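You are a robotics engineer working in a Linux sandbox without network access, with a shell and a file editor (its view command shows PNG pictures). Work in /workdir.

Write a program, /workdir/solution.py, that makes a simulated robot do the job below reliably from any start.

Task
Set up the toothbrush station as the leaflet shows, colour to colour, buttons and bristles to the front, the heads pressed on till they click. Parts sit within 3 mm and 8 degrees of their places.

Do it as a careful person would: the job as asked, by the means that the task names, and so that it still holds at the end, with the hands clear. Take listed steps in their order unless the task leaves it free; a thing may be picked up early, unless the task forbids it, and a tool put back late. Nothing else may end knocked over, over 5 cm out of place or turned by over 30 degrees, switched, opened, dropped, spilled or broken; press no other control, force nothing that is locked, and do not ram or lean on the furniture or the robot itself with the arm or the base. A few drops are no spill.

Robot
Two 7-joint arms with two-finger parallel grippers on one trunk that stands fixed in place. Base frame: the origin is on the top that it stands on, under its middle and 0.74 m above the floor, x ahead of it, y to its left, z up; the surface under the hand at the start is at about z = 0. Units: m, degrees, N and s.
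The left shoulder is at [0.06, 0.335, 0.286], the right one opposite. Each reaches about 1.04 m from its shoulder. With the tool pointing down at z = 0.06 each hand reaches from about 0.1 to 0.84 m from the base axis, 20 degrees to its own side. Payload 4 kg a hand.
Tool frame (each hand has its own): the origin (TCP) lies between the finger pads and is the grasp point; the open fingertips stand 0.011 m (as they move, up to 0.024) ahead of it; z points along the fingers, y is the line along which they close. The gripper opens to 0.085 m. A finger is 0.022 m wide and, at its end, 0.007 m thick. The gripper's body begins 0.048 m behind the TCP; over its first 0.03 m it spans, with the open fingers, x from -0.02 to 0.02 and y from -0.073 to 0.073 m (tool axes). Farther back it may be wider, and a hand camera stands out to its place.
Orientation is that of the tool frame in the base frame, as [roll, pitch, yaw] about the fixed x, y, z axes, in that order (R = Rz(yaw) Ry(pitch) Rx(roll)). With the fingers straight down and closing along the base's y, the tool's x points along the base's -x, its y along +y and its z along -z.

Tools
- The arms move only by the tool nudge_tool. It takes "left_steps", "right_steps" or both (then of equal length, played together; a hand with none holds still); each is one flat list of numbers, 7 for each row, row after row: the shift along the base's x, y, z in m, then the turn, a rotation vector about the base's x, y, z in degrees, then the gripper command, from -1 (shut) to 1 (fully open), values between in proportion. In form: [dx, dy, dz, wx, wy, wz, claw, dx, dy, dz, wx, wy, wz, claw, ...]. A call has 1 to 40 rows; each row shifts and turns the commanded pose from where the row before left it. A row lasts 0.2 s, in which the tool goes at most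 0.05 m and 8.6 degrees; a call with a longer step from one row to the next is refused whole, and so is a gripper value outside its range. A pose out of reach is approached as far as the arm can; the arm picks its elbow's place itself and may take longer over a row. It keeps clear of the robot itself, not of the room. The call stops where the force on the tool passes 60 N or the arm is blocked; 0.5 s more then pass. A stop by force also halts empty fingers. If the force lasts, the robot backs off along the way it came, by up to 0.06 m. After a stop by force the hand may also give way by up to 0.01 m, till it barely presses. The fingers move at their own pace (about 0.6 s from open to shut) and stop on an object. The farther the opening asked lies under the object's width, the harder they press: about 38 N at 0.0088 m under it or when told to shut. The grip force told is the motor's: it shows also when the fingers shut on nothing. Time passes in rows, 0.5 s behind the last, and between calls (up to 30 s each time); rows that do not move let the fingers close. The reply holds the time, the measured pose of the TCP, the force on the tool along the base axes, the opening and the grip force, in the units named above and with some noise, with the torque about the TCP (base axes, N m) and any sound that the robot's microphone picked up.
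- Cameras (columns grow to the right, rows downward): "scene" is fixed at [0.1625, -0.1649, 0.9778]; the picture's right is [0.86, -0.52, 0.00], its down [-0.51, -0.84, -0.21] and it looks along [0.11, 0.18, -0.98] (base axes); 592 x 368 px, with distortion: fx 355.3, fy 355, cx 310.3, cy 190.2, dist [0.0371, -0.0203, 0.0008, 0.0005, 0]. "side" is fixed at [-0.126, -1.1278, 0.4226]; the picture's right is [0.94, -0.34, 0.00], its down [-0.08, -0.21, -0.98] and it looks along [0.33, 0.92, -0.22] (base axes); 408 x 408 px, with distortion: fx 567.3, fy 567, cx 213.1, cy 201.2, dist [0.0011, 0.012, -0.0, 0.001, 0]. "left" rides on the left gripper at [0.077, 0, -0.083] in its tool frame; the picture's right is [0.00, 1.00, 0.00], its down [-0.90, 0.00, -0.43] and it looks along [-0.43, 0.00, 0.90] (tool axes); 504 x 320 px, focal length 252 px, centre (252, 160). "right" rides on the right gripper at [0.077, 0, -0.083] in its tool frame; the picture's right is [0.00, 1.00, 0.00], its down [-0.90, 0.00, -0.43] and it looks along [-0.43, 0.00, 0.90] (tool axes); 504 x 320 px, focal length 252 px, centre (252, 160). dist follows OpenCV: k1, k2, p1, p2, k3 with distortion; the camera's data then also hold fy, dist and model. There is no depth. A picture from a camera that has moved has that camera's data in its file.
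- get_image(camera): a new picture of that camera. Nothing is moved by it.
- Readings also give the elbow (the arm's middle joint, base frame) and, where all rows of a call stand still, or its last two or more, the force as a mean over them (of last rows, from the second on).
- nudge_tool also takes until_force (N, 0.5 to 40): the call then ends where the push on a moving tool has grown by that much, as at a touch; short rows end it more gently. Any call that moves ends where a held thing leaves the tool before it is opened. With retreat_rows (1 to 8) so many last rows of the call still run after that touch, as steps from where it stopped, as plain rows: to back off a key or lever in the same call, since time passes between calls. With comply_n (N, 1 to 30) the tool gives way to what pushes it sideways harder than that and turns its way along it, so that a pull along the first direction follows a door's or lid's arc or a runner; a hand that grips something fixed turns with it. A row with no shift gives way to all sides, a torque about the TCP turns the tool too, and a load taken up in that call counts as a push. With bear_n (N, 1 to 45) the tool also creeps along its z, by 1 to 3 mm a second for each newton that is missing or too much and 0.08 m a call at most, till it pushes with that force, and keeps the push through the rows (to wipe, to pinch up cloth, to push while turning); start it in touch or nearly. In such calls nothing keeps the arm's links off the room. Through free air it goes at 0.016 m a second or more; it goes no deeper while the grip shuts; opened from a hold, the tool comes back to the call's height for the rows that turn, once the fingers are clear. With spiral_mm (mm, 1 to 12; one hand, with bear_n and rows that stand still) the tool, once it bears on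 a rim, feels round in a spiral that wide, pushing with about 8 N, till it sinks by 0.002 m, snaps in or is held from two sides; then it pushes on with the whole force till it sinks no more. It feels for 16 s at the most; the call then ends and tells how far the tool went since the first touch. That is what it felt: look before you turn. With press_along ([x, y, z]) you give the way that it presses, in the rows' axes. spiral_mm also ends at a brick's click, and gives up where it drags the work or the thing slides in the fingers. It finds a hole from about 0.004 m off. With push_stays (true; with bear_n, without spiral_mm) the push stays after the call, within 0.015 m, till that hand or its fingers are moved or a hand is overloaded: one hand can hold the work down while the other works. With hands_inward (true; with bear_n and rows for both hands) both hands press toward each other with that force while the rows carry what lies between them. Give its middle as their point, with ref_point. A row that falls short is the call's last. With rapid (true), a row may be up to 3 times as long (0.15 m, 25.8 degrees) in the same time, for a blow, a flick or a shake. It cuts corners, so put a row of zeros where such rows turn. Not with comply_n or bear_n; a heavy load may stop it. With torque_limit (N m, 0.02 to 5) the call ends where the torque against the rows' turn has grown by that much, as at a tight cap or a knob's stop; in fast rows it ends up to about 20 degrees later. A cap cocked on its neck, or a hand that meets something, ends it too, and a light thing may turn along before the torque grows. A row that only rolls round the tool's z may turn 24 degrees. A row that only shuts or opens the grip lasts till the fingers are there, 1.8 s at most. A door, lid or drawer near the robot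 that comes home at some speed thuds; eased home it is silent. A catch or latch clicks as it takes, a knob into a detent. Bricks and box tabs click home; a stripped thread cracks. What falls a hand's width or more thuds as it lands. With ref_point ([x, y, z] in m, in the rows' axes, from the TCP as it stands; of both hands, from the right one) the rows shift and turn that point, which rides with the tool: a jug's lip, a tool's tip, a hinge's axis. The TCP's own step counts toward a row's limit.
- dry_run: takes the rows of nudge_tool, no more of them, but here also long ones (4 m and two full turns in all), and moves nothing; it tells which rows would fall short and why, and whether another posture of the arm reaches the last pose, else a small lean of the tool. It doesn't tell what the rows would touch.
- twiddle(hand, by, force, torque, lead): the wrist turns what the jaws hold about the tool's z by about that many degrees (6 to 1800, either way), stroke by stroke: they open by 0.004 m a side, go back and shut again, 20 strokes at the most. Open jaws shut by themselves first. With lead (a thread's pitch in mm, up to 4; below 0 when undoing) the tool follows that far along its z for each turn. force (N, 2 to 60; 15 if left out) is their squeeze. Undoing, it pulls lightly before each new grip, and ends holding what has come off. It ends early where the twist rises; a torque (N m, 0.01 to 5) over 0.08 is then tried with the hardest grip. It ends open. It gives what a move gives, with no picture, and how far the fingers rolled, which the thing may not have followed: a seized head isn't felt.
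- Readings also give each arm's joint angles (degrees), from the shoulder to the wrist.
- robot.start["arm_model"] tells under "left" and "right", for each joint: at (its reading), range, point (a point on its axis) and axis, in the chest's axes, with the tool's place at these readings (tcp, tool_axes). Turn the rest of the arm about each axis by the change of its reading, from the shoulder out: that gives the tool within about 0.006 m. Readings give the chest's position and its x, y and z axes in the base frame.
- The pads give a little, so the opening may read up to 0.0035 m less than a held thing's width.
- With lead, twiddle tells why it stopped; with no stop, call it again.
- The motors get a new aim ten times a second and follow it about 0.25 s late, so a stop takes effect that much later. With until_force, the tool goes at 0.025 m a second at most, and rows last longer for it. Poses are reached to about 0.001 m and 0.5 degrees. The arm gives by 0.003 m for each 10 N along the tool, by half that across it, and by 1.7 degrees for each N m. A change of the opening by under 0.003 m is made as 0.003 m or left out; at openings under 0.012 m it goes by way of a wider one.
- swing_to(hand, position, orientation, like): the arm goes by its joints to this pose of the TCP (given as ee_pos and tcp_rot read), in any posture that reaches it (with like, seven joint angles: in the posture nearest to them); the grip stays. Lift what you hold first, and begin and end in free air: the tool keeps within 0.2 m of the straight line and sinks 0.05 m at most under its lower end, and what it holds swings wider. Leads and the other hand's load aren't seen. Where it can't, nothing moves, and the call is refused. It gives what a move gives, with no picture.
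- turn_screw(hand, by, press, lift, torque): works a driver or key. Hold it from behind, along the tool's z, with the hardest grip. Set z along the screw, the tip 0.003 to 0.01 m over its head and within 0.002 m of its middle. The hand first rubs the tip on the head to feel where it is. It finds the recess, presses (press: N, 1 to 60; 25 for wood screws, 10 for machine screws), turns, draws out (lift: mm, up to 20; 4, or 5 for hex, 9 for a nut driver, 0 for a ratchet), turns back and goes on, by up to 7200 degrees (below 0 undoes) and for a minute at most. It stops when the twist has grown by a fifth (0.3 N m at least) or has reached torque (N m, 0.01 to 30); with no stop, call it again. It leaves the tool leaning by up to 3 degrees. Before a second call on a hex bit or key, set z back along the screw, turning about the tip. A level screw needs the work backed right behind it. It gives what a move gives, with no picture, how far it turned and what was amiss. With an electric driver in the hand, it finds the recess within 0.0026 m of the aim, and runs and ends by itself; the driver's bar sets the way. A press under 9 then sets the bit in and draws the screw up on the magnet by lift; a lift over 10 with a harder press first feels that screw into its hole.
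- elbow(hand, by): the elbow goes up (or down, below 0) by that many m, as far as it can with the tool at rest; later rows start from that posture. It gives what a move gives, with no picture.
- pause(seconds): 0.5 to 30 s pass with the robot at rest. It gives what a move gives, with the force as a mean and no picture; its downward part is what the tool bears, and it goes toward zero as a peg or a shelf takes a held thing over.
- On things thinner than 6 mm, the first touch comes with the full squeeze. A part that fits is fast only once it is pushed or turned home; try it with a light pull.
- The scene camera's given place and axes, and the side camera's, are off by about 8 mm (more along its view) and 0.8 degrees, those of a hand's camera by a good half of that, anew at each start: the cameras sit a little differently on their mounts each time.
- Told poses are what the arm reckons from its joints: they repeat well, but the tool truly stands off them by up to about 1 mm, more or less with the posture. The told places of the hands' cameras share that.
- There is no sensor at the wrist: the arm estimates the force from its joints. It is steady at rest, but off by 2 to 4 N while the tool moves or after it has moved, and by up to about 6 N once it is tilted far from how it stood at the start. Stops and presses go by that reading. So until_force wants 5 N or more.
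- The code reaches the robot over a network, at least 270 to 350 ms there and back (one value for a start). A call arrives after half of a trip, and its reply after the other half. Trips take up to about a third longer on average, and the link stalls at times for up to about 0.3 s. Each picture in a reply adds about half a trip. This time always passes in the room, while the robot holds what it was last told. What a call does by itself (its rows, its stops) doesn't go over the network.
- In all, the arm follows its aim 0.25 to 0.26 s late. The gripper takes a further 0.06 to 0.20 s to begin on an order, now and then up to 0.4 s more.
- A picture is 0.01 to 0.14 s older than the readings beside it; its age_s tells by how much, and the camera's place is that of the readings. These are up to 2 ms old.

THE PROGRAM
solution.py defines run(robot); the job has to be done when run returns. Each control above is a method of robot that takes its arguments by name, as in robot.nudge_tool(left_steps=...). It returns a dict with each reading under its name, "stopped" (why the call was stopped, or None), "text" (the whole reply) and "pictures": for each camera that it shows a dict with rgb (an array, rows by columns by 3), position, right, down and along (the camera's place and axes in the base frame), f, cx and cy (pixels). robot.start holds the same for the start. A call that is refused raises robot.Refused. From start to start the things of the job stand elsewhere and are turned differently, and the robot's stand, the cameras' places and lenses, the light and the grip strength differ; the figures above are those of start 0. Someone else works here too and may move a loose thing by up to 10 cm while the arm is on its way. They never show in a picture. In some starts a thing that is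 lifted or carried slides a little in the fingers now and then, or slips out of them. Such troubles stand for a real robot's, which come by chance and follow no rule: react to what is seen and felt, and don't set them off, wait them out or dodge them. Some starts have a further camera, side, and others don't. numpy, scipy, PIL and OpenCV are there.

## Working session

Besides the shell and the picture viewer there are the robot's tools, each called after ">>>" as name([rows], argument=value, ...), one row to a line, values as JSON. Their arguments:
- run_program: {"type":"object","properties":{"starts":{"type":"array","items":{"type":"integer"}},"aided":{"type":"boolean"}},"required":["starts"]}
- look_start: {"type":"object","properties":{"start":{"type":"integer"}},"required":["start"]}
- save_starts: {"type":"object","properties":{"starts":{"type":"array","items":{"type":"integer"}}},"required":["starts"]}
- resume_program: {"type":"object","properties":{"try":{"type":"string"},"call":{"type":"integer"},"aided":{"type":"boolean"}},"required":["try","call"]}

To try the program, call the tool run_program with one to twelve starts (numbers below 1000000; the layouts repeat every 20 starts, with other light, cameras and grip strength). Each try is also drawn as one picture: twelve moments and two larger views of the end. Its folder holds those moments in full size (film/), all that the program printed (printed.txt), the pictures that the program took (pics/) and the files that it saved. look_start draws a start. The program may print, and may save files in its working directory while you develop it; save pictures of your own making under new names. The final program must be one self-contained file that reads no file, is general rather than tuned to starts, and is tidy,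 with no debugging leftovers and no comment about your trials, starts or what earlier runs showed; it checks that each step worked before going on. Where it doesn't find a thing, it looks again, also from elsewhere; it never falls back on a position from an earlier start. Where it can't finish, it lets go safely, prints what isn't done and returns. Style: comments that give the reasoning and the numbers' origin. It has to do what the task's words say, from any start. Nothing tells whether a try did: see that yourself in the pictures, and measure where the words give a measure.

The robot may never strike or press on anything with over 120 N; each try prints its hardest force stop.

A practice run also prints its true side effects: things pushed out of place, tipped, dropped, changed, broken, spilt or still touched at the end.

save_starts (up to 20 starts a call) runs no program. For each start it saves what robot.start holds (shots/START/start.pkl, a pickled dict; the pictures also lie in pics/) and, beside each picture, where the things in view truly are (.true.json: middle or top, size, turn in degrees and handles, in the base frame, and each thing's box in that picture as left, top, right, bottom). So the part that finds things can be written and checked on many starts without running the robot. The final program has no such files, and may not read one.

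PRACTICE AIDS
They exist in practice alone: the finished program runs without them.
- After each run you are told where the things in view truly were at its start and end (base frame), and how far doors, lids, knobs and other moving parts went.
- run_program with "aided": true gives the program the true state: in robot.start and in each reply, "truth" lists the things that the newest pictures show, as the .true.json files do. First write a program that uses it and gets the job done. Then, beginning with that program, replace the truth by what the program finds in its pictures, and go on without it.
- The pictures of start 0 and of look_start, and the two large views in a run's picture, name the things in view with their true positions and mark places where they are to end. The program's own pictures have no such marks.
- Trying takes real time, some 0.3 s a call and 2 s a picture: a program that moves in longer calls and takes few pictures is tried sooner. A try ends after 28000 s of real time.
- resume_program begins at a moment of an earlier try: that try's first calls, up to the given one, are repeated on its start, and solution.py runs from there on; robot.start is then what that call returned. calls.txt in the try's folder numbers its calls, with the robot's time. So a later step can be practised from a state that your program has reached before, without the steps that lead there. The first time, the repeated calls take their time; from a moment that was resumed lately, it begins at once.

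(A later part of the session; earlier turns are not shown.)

```bash
cd /workdir; cat src/d_parts.py
```

```text
# ---------------------------------------------------------------------------------------------
# The parts.  Their frames: origin in the middle, z up as they finally stand, -x to the front.
# ---------------------------------------------------------------------------------------------
class Piece:
    """A column with rounded-rectangle sections (z, x of the middle, flat x, flat y, radius)."""

    def __init__(self, colour, sections, samples=6, ends=(-1, 1)):
        self.colour, self.ends, self.sections = colour, ends, np.array(sections, float)
        low, high = self.sections[[0, -1], 0]
        self.sides = self.at(low + (high - low) * (np.arange(samples) + 0.5) / samples)
        around = np.linspace(0, 2 * np.pi, 36, endpoint=False)[:, None]
        self.hull = self.rim(self.sections, around[::3]).reshape(-1, 3)
        dense = self.at(np.linspace(low, high, int((high - low) / 0.002) + 2))
        filled = np.vstack([dense] + [self.sections[[0, -1]] * [1, 1, k, k, k] for k in (0.2, 0.5, 0.75)])
        self.skin = self.rim(filled, around).reshape(-1, 3)

    def at(self, heights):
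        return np.stack([np.interp(heights, self.sections[:, 0], column) for column in self.sections.T], axis=-1)

    @staticmethod
    def rim(sections, angles):
        """The points of these sections where the surface faces these azimuths."""
        z, x, flat_x, flat_y, radius = sections.T
        cos, sin = np.cos(angles), np.sin(angles)
        return np.stack(np.broadcast_arrays(x + flat_x * np.tanh(4 * cos) + radius * cos,
                                            flat_y * np.tanh(4 * sin) + radius * sin, z), axis=-1)

    def outline(self, eyes):
        """The outline seen from each eye (part frame): its points and their outward directions."""
        x, y, z = (eyes - [self.sides[0, 1], 0, 0]).T[..., None]
        facing = np.arctan2(y, x)
        half = np.arccos(np.minimum(1, self.sides[:, 4].mean() / np.hypot(x, y)))
        arc, count = np.linspace(-0.85, 0.85, 7), len(self.sides)
        angles = [np.repeat(facing + half, count, axis=1), np.repeat(facing - half, count, axis=1)]
        sections, lengthwise = [self.sides, self.sides], [np.zeros(2 * count)]
        for end in self.ends:  # of an end that faces the eye the far rim is the outline, else the near
            section = self.sections[-1 if end > 0 else 0]
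            angles.append(np.where(end * (z - section[0]) > 0, facing + np.pi + (np.pi - half) * arc,
                                   facing + half * arc))
            sections.append(np.tile(section, (len(arc), 1)))
            lengthwise.append(np.full(len(arc), 0.7 * end))
        angles, lengthwise = np.hstack(angles), np.concatenate(lengthwise)
        radial = np.sqrt(1 - lengthwise ** 2)
        outward = np.stack(np.broadcast_arrays(radial * np.cos(angles), radial * np.sin(angles), lengthwise), axis=-1)
        return self.rim(np.vstack(sections), angles), outward


def rod(colour, low, high, radius, samples=2):
    return Piece(colour, [(low, 0, 0, 0, radius), (high, 0, 0, 0, radius)], samples)


def stretch(low, high):
    return np.outer(np.arange(low + 0.0005, high, 0.001), UP)


class Hold:
    """Where the pads may take a part: a line of points 1 mm apart, and the part's width there.  The
    centres lie along the z of the axes, the azimuths are those of the jaws about it (0: closing along
    y).  Only a final hold fixes the part in the fingers well enough to put it in its place."""

    def __init__(self, line, width, centres, azimuths=range(0, 360, 15), cost=0.0, final=True, axes=np.eye(3)):
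        self.line, self.width, self.centres, self.azimuths = line, width, centres, azimuths
        self.cost, self.final, self.axes = cost, final, axes


class Part:
    """A kind of part tells:
    marks      which way round it is: (colour, points, weight, the side they show from or None)
    clue       what gives it away if its own colour is a common one: (colour, points)
    entry      how far it sinks from the first rim that it can meet to its seat
    slack      how far over its seat it may be let go
    most_lean  how far the tool may lean while it puts the part there
    bites      how far the fingertips may reach past a hold's centre; shifts: the same across the pads
    grip       how much of its axis the pads should cover; keep_off: the stretch that they must not
    """
    marks, shifts, slack = (), (0,), 0.0
    clue = keep_off = stand = rests_on = None
    round = reversible = socketed = False

    def __init__(self, name, pieces):
        self.name, self.pieces = name, pieces
        self.skin = np.vstack([piece.skin for piece in pieces])
        self.hull = np.vstack([piece.hull for piece in pieces])
        self.pose, self.seat = None, None  # None while it is lost; its place in the station's frame
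        self.last_seen, self.views, self.over_seat = np.array([0.25, 0.0, 0.0]), [], False
        self.done, self.tries, self.bad_picks = False, 0, []

    def solids(self):
        return [carry(self.pose, piece.hull) for piece in self.pieces]

    def underside(self, poses):
        """How far the lowest point lies under the middle."""
        return -np.min(poses[..., 2, :3] @ self.hull.T, axis=-1)


class Handle(Part):
    socketed = True
    entry, most_lean, bites, grip = 0.016, 20, (0.012, 0.007), 0.015
    keep_off = stretch(0, 0.02)  # the button must not be pressed
    holds = [Hold(stretch(-0.06, 0.046), 0.027, (0.042, 0.039, -0.015, -0.03, -0.045), (0, 180)),
             Hold(stretch(-0.06, 0.046), 0.023, (0.042, 0.039, -0.015, -0.03, -0.045), (90, 270), cost=0.6),
             Hold(stretch(-0.06, 0.046), 0.027, (0.039, -0.015, -0.04), cost=2.0, final=False)]
    stand = box_corners((-0.018, 0.018), (-0.02, 0.02), [0.023])

    def __init__(self, colour):
        body = [(z, 0, 0.0032, 0.0052, r) for z, r in ((-0.075, 0.007), (-0.06, 0.0083), (0.04, 0.008), (0.0505, 0.0065))]
        super().__init__(colour + ' handle', [Piece(colour, body, 12), rod(None, 0.05, 0.075, 0.0025)])
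        self.seat = np.array([0, SOCKETS[colour], SOCKET_FLOOR + 0.075])
        # The white button is 11 mm wide; points just in and just out of its sides tell the handle's turn.
        self.marks = [(colour, box_corners([-0.0115], sides, (0.004, 0.009, 0.014)), weight, (-1, 0, 0))
                      for sides, weight in (((-0.0047, 0, 0.0047), -0.5), ((-0.0064, 0.0064), 0.3))]


class Ring(Part):
    round = reversible = True
    entry, most_lean, bites, grip = 0.024, 55, (0.007, 0.004), 0.007
    shifts, slack = (0, -0.004, 0.004), 0.008
    holds = [Hold(stretch(-0.0045, 0.0045), 0.0185, (0,)),
             Hold(turn_z(np.arange(0, 360, 8)) @ [0.007, 0, 0], 0.009, (0,), (0, 180), cost=1.0, final=False,
                  axes=turn([90, 0, 0]))]  # by its faces, when it stands on edge
    # The outline is nearly round from most sides; the hole's place in it tells the tilt.
    marks = [('hole', np.outer([0.003 * face], UP), 0.8, face * UP) for face in (-1, 1)]

    def __init__(self, colour, handle):
        super().__init__(colour + ' ring', [rod(colour, -0.0045, 0.0045, 0.0095)])
        self.rests_on, self.seat = handle, handle.seat + (0.051 + 0.0045) * UP


class Head(Part):
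    entry, most_lean, bites, grip = 0.015, 10, (0.008, 0.004), 0.012
    holds = [Hold(stretch(0.014, 0.034), 0.011, (0.022,), (0, 180)),  # flat sides, which square it up
             Hold(stretch(-0.034, -0.008), 0.0135, (-0.026, -0.02, -0.014), cost=0.3, final=False)]
    clue = 'cyan', box_corners((-0.011, -0.008, -0.005), (-0.003, 0, 0.003), (0.017, 0.023, 0.029))  # the bristles
    marks = [(*clue, 0.2, None)]
    stand = box_corners((-0.005, 0.005), (-0.005, 0.005), [0.023])
    CLICK = 0.009  # it rests this far over its seat until it is pressed

    def __init__(self, handle, ring):
        stem = [(z, 0, 0, 0, r) for z, r in ((-0.035, 0.007), (-0.022, 0.0072), (0.012, 0.004))]
        brush = [(z, -0.005, 0.006, 0.0035, 0.002) for z in (0.014, 0.033)]
        super().__init__('head for the ' + handle.name,
                         [Piece('pale', stem, 8, ends=(-1,)), Piece('pale', brush, 4, ends=(1,))])
        self.rests_on, self.seat = ring, ring.seat + (0.0045 + 0.035) * UP


class Timer(Part):
    round = socketed = True
    entry, most_lean, bites, grip = 0.016, 65, (0.02, 0.012, 0.007), 0.007
    holds = [Hold(stretch(0.030, 0.038), 0.0235, (0.034,)),
             Hold(stretch(-0.038, -0.019), 0.0235, (-0.028,), cost=0.5, final=False),
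             Hold(stretch(-0.019, 0.030), 0.0225, (0.02, 0.005), cost=1.5)]
    marks = [('cyan', np.outer((-0.016, -0.013, -0.010), UP), 0.1, None)]  # the sand

    def __init__(self):
        super().__init__('sand timer', [rod('yellow', -0.038, -0.019, 0.012, 3), rod('yellow', 0.030, 0.038, 0.012),
                                        rod(None, -0.019, 0.030, 0.011)])
        self.seat = np.array([0, TIMER_HOLE, SOCKET_FLOOR + 0.038])


# ---------------------------------------------------------------------------------------------
# The room as a height map
# ---------------------------------------------------------------------------------------------
TALL = 1.0  # what can't be passed over


class Relief:
    CELL, CORNER, SIZE = 0.002, np.array([-0.2, -0.8], np.float32), (550, 800)

    def __init__(self, heights=None):
        self.heights = np.zeros(self.SIZE, np.float32) if heights is None else heights
        self.x, self.y = (self.CORNER[i] + self.CELL * np.arange(self.SIZE[i]) for i in (0, 1))

    def cells(self, points):
        index = ((points[..., :2] - self.CORNER) / self.CELL + 0.5).astype(np.int32)
        return np.clip(index[..., 0], 0, self.SIZE[0] - 1), np.clip(index[..., 1], 0, self.SIZE[1] - 1)

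    def height(self, points):
        return self.heights[self.cells(points)]

    def gap(self, poses, points):
        """For each pose, the least height of these points over what stands under them."""
        if poses.ndim > 2 and poses[..., 0, 0].size > 500:  # in batches, to spare memory
            flat = poses.reshape(-1, 4, 4)
            return np.concatenate([self.gap(flat[i:i + 500], points)
                                   for i in range(0, len(flat), 500)]).reshape(poses.shape[:-2])
        world = carry(poses.astype(np.float32), points.astype(np.float32))
        return np.min(world[..., 2] - self.height(world), axis=-1)

    def within(self, corners):
        outline = cv2.convexHull(np.stack(self.cells(corners)[::-1], axis=-1))
        return cv2.fillConvexPoly(np.zeros(self.SIZE, np.uint8), outline, 1) > 0

    def add_block(self, corners):
        np.maximum(self.heights, self.within(corners) * np.float32(corners[:, 2].max()), out=self.heights)

    def add_points(self, points):
        np.maximum.at(self.heights, self.cells(points), points[:, 2])

    def widened(self, margin):
        size = 2 * round(margin / self.CELL) + 1
        return Relief(cv2.dilate(self.heights, cv2.getStructuringElement(cv2.MORPH_ELLIPSE, (size, size))))


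def pillar(x, y, radius, top):
    return rod(None, 0, top, radius * 1.03).hull + [x, y, 0]


class Scene:
    """What is known of the room.  The station stands loose on the board and may be shifted."""
    BOARD = box_corners((-0.13, 0.15), (-0.33, 0.33), [BOARD_TOP])
    STATION = box_corners((-0.045, 0.045), (-0.108, 0.108), [STATION_TOP])
    ROBOT = [pillar(0.06, 0.335, 0.048, TALL), pillar(0.06, -0.335, 0.048, TALL),  # the arms' feet
             pillar(0, 0, 0.052, 0.06), box_corners((-0.09, 0.073), (-0.032, 0.032), [0.105]),  # the mast's foot
             box_corners((-0.2, 0.025), (-0.025, 0.025), [TALL])]

    def __init__(self):
        self.handles = [Handle(colour) for colour in ('pink', 'orange', 'blue')]
        self.rings = [Ring(handle.pieces[0].colour, handle) for handle in self.handles]
        self.heads = [Head(handle, ring) for handle, ring in zip(self.handles, self.rings)]
        self.timer = Timer()
        self.parts = self.handles + self.rings + self.heads + [self.timer]
        self.station = None  # x, y, yaw
        self.board = None  # its frame is the station's at the start
        self.stands = []  # the handles' holders and the heads' pegs
        self.leaflet, self.wall = None, None  # x of the leaflet's foot, y of the wall on the left

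    @property
    def frame(self):
        return station_pose(*self.station)

    def set_station(self, station):
        if self.station is None:
            # The leaflet's foot stands at least 15 mm behind the board, the wall 0.26 m beside it.
            self.board, self.leaflet, self.wall = station_pose(*station), station[0] + 0.165, station[1] + 0.59
        else:
            shift = station_pose(*station) @ np.linalg.inv(self.frame)
            for part in self.parts:
                if part.pose is not None and self.ground().height(part.pose[:3, 3]) > BOARD_TOP + 0.001:
                    part.pose = shift @ part.pose
        self.station = np.array(station)

    def goal(self, part):
        return self.frame @ frame(part.seat)

    def ground(self):
        """What things can lie on."""
        relief = Relief()
        relief.add_block(carry(self.board, self.BOARD))
        relief.add_block(carry(self.frame, self.STATION))
        return relief

    def relief(self, without=()):
        relief = self.ground()
        for block in self.ROBOT + self.stands:
            relief.add_block(block)
        x, y = relief.x, relief.y
        leaflet = np.clip((x - self.leaflet) * 1.9, 0, 0.275)  # 0.265 m high, leaning back by 30 degrees
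        relief.heights += np.outer(leaflet, abs(y - self.board[1, 3]) < 0.34)
        relief.heights[x > self.leaflet + 0.2] = relief.heights[:, y > self.wall] = TALL
        for part in self.parts:
            if part.pose is not None and part not in without:
                relief.add_points(carry(part.pose, part.skin))
        return relief

    def solids(self, without=()):
        return [solid for part in self.parts if part.pose is not None and part not in without for solid in part.solids()]

    def lookalikes(self, colour):
        """The station's own marks of a colour: the socket's frame and the label in front."""
        if colour not in SOCKETS:
            return []
        x, y = FRAME_HALF
        strips = [box_corners(*ranges, [STATION_TOP]) for side in (-1, 1) for ranges in
                  (((side * x, side * (x - 0.004)), (-y, y)), ((-x, x), (side * y, side * (y - 0.004))))]
        label = box_corners([-0.045], (-0.012, 0.012), (0.012, 0.028))
        return [carry(self.frame, corners + [0, SOCKETS[colour], 0]) for corners in strips + [label]]


# ---------------------------------------------------------------------------------------------
# Finding a part's pose in pictures
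# ---------------------------------------------------------------------------------------------
# Spreads of a pose search: shift (m) and turn along x, y, z, and the turn about the part's axis.
FREE = np.array([0.004, 0.004, 0.004, 8, 8, 8, 25])
LEVEL = np.array([0.001, 0.001, 0.001, 0, 0, 2, 10])
RESTING = np.array([0.0015, 0.0015, 0, 0, 0, 2, 10])
SHIFTED = np.array([0.0015, 0.0015, 0, 0, 0, 0, 0])
NEUTRAL = 0.3  # what a hidden bit of outline is worth
CONVINCING = 0.5


class Finder:
    """Rates poses of a part: its colour should lie just inside of its outline, not just outside."""

    def __init__(self, scene, part, views):
        self.part, self.views, self.ground, self.goal = part, views, scene.ground(), scene.goal(part)
        self.random = np.random.default_rng(0)
        colours = {piece.colour for piece in part.pieces if piece.colour} | {mark[0] for mark in part.marks}
        others = scene.solids(without=[part])
        self.evidence = [{colour: view.evidence(colour, others + scene.lookalikes(colour)) for colour in colours}
                         for view in views]
        self.cover, self.others = scene.relief(without=scene.parts), scene.relief(without=[part])
        self.floor = Relief(cv2.erode(self.ground.heights, np.ones((3, 3))))  # no part lies deeper than this
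        for y in [*SOCKETS.values(), TIMER_HOLE]:
            self.floor.heights[self.floor.within(carry(scene.frame, pillar(0, y, 0.02, 0)))] = SOCKET_FLOOR

    def rate(self, poses, band=0.0012):
        """Per pose: the score, the mean contrast along the visible outline (1 at best), and how
        much outline is visible (in whole views).  band is how far from the outline to look."""
        score, contrast, visible = np.zeros((3, len(poses)))
        for view, evidence in zip(self.views, self.evidence):
            local = np.linalg.inv(view.camera()) @ poses
            eyes = -np.einsum('nij,ni->nj', local[:, :3, :3], local[:, :3, 3])
            width = np.maximum(band, 1.5 * local[:, 2, 3] / view.focal)[:, None, None]
            values = []
            for piece in (piece for piece in self.part.pieces if piece.colour):
                points, outward = piece.outline(eyes)
                inside, outside = (sample(evidence[piece.colour], view.pixels(carry(local, points + way * width * outward)))
                                   for way in (-1, 1))
                world = carry(poses, points)
                cover = self.cover.height(world)
                sunk = (world[..., 2] < cover - 0.002) & (cover < 0.04) & self.part.socketed & (poses[:, 2:3, 2] > 0.9)
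                values.append(np.where(sunk, np.nan, inside - outside))
            values = np.hstack(values)
            contrast += np.nansum(values, axis=1) / values.shape[1]
            visible += np.isfinite(values).mean(axis=1)
            for colour, points, weight, normal in self.part.marks:
                agrees = np.nan_to_num(sample(evidence[colour], view.pixels(carry(local, points))) - 0.4).mean(axis=1)
                shows = 1 if normal is None else ramp(eyes @ normal / np.linalg.norm(eyes, axis=1), 0.15, 0.4)
                score += weight * agrees * shows
        buried = np.clip(-self.floor.gap(poses, self.part.hull) - 0.002, 0, None)
        score += contrast - NEUTRAL * visible - 100 * buried
        return score, contrast / (visible + 1e-9), visible

    def refine(self, pose, spread, band=0.0012, rounds=10, count=140):
        """Cross-entropy search: draw poses, and draw the next ones like the best of them."""
        def varied(changes):
            axes = turn(changes[:, 3:6]) @ pose[:3, :3] @ turn_z(changes[:, 6] * (not self.part.round))
            return frame(pose[:3, 3] + changes[:, :3], axes)

        mean, covariance = np.zeros(7), np.eye(7)
        for _ in range(rounds):
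            draws = self.random.multivariate_normal(mean, covariance, count)
            best = draws[np.argsort(-self.rate(varied(draws * spread), band)[0])[:count // 7]]
            covariance = 0.25 * covariance + 0.75 * (best - mean).T @ (best - mean) / len(best)
            mean = best.mean(axis=0)
        return varied(mean[None] * spread)[0]

    def best_of(self, poses, handicap=0.0):
        return poses[int(np.argmax(self.rate(np.array(poses))[0] - handicap))]

    def polish(self, pose):
        """Fit closely, trying the ways round that look alike, and prefer the pose in which the
        part would rest: upright or lying (a handle on one of its faces), and on the ground.  A ring's
        tilt shows poorly; it counts only if something props it, and even the board does by 28 degrees."""
        part = self.part
        pose = self.refine(pose, FREE * 0.5, 0.002, 6)
        turns = [0] if part.round else [0, 90, 180, 270]
        flips = [0] if part.reversible or pose[2, 2] > 0.9 else [0, 180]
        middle = -0.012 * isinstance(part, Handle) * UP  # of what is coloured
        ways = [pose @ frame(middle) @ frame(-turn([flip, 0, 0]) @ middle, turn([flip, 0, 0]) @ turn_z(spin))
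                for flip in flips for spin in turns]
        pose = self.refine(self.best_of([self.refine(way, FREE * 0.4, 0.002, 4) for way in ways]), FREE * 0.2)
        if part.reversible and pose[2, 2] < 0:
            pose = pose @ frame([0, 0, 0], turn([180, 0, 0]))
        tilt = angle_between(pose[:3, 2], UP)
        ideal = 90 * round(tilt / 90)
        propped = np.ptp(self.others.height(carry(pose, 1.4 * part.hull))) > 0.004
        if abs(tilt - ideal) > (7 if not part.reversible else 24 if propped else 45):
            return pose
        level = frame(pose[:3, 3], turn(unit(upright_turn(pose[:3, 2]) + 1e-9) * (ideal - tilt)) @ pose[:3, :3])
        spread = np.ones(7)
        if ideal == 90 and isinstance(part, Handle):
            spin = np.degrees(np.arctan2(level[2, 1], level[2, 0]))
            level, spread[6] = level @ frame([0, 0, 0], turn_z((spin + 45) % 90 - 45)), 0
        resting = raised(level, -self.floor.gap(level, part.hull))
        return self.best_of([pose, self.refine(level, LEVEL * spread), self.refine(resting, RESTING * spread)],
                            np.array([np.inf if part.reversible else 0.1, 0.07, 0]) * len(self.views))

    def guesses(self, count):
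        """Random resting poses that put some point of the part on a blob of its colour."""
        part, random, poses = self.part, self.random, []
        spots = [(piece.colour, piece.sides[:, [1, 2, 0]] * [1, 0, 1]) for piece in part.pieces if piece.colour]
        spots = [part.clue] if part.clue else spots
        for view, evidence in zip(self.views, self.evidence):
            for colour, points in spots:
                blobs = (np.nan_to_num(evidence[colour]) > 0.5).astype(np.uint8)
                labels = cv2.connectedComponents(blobs)[1]
                v, u = np.nonzero(blobs if part.clue else cv2.erode(blobs, np.ones((2, 2), np.uint8)))
                rays = view.rays(np.c_[u, v])
                depth = cv2.distanceTransform(blobs, cv2.DIST_L2, 3)[v, u] ** 2  # the middles count most
                weight = depth / np.bincount(labels[v, u], depth)[labels[v, u]] ** 0.75
                weight *= self.cover.height(view.eye + rays * (0.03 - view.eye[2]) / rays[:, 2:]) < 0.3
                if weight.sum() == 0:
                    continue
                n = count // len(self.views) // len(spots)
                rays = rays[random.choice(len(rays), n, p=weight / weight.sum())]
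                tilt = np.choose(random.choice(3, n, p=(0.25, 0.55, 0.2)), [0, 90, random.uniform(0, 110, n)])
                axes = (turn_z(random.uniform(0, 360, n)) @ turn(np.outer(tilt, [0, 1, 0]))
                        @ turn_z(random.uniform(0, 360, n)))
                arm = np.einsum('nij,nj->ni', axes, points[random.integers(len(points), size=n)])
                over_ground = part.underside(axes) + arm[:, 2]
                ground = BOARD_TOP
                for _ in range(2):
                    place = view.eye + rays * ((ground + over_ground - view.eye[2]) / rays[:, 2])[:, None] - arm
                    ground = self.ground.height(place)
                poses.append(frame(place, axes)[(self.cover.height(place) < 0.06) & (rays[:, 2] < -0.3)])
        return np.concatenate(poses) if poses else np.zeros((0, 4, 4))

    def convincing(self, pose):
        """Whether the part shows well at this pose and could be at rest there, on the ground or on
        its shaft.  That rules out its picture on the leaflet."""
        part, place = self.part, pose[:3, 3]
        _, contrast, visible = self.rate(pose[None], 0.002)
        borne = self.ground.gap(pose, part.hull) < 0.004 or np.linalg.norm(place - self.goal[:3, 3]) < 0.015
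        revealed = part.clue is None or any(
            np.nan_to_num(sample(evidence[part.clue[0]], view.project(carry(pose[None], part.clue[1])))).mean() > 0.25
            for view, evidence in zip(self.views, self.evidence))
        return (contrast[0] > CONVINCING and visible[0] > 0.7 and borne and revealed and
                place[0] > 0 and self.cover.height(place) < 0.05)

    def gone(self, pose, enough=0.8):
        """Whether the pictures show enough of this place to tell that the part isn't there."""
        _, contrast, visible = self.rate(pose[None], 0.003)
        return contrast[0] < 0.3 and visible[0] > enough

    def find(self, starts):
        """The part's pose near one of these, or elsewhere if that fits clearly better; else None."""
        poses = [self.polish(self.refine(start, FREE * 0.7, 0.003, 5)) for start in starts]
        poses = [pose for pose in poses if self.convincing(pose)]
        other = self.search()
        if other is None or not poses:
            return self.best_of(poses) if poses else other
        return self.best_of(poses + [other], np.r_[np.zeros(len(poses)), 0.1 * len(self.views)])

    def search(self):
        """The part's pose wherever these pictures show it, else None."""
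        poses = self.guesses(8000)
        if len(poses) == 0:
            return None
        score, _, visible = self.rate(poses, 0.004)
        poses = poses[np.argsort(-(score + 0.2 * visible * (score > -0.2 * visible)))[:400]]
        starts = []
        while len(poses) and len(starts) < 8:
            starts.append(self.refine(poses[0], FREE, 0.003, 7, 100))
            alike = abs(poses[:, :3, 2] @ poses[0, :3, 2]) > 0.85
            poses = poses[~(alike & (np.linalg.norm(poses[:, :3, 3] - poses[0, :3, 3], axis=1) < 0.02))]
        starts = np.array(starts)[np.argsort(-self.rate(np.array(starts), 0.002)[0])[:3]]
        poses = [pose for pose in map(self.polish, starts) if self.convincing(pose)]
        return self.best_of(poses) if poses else None
```

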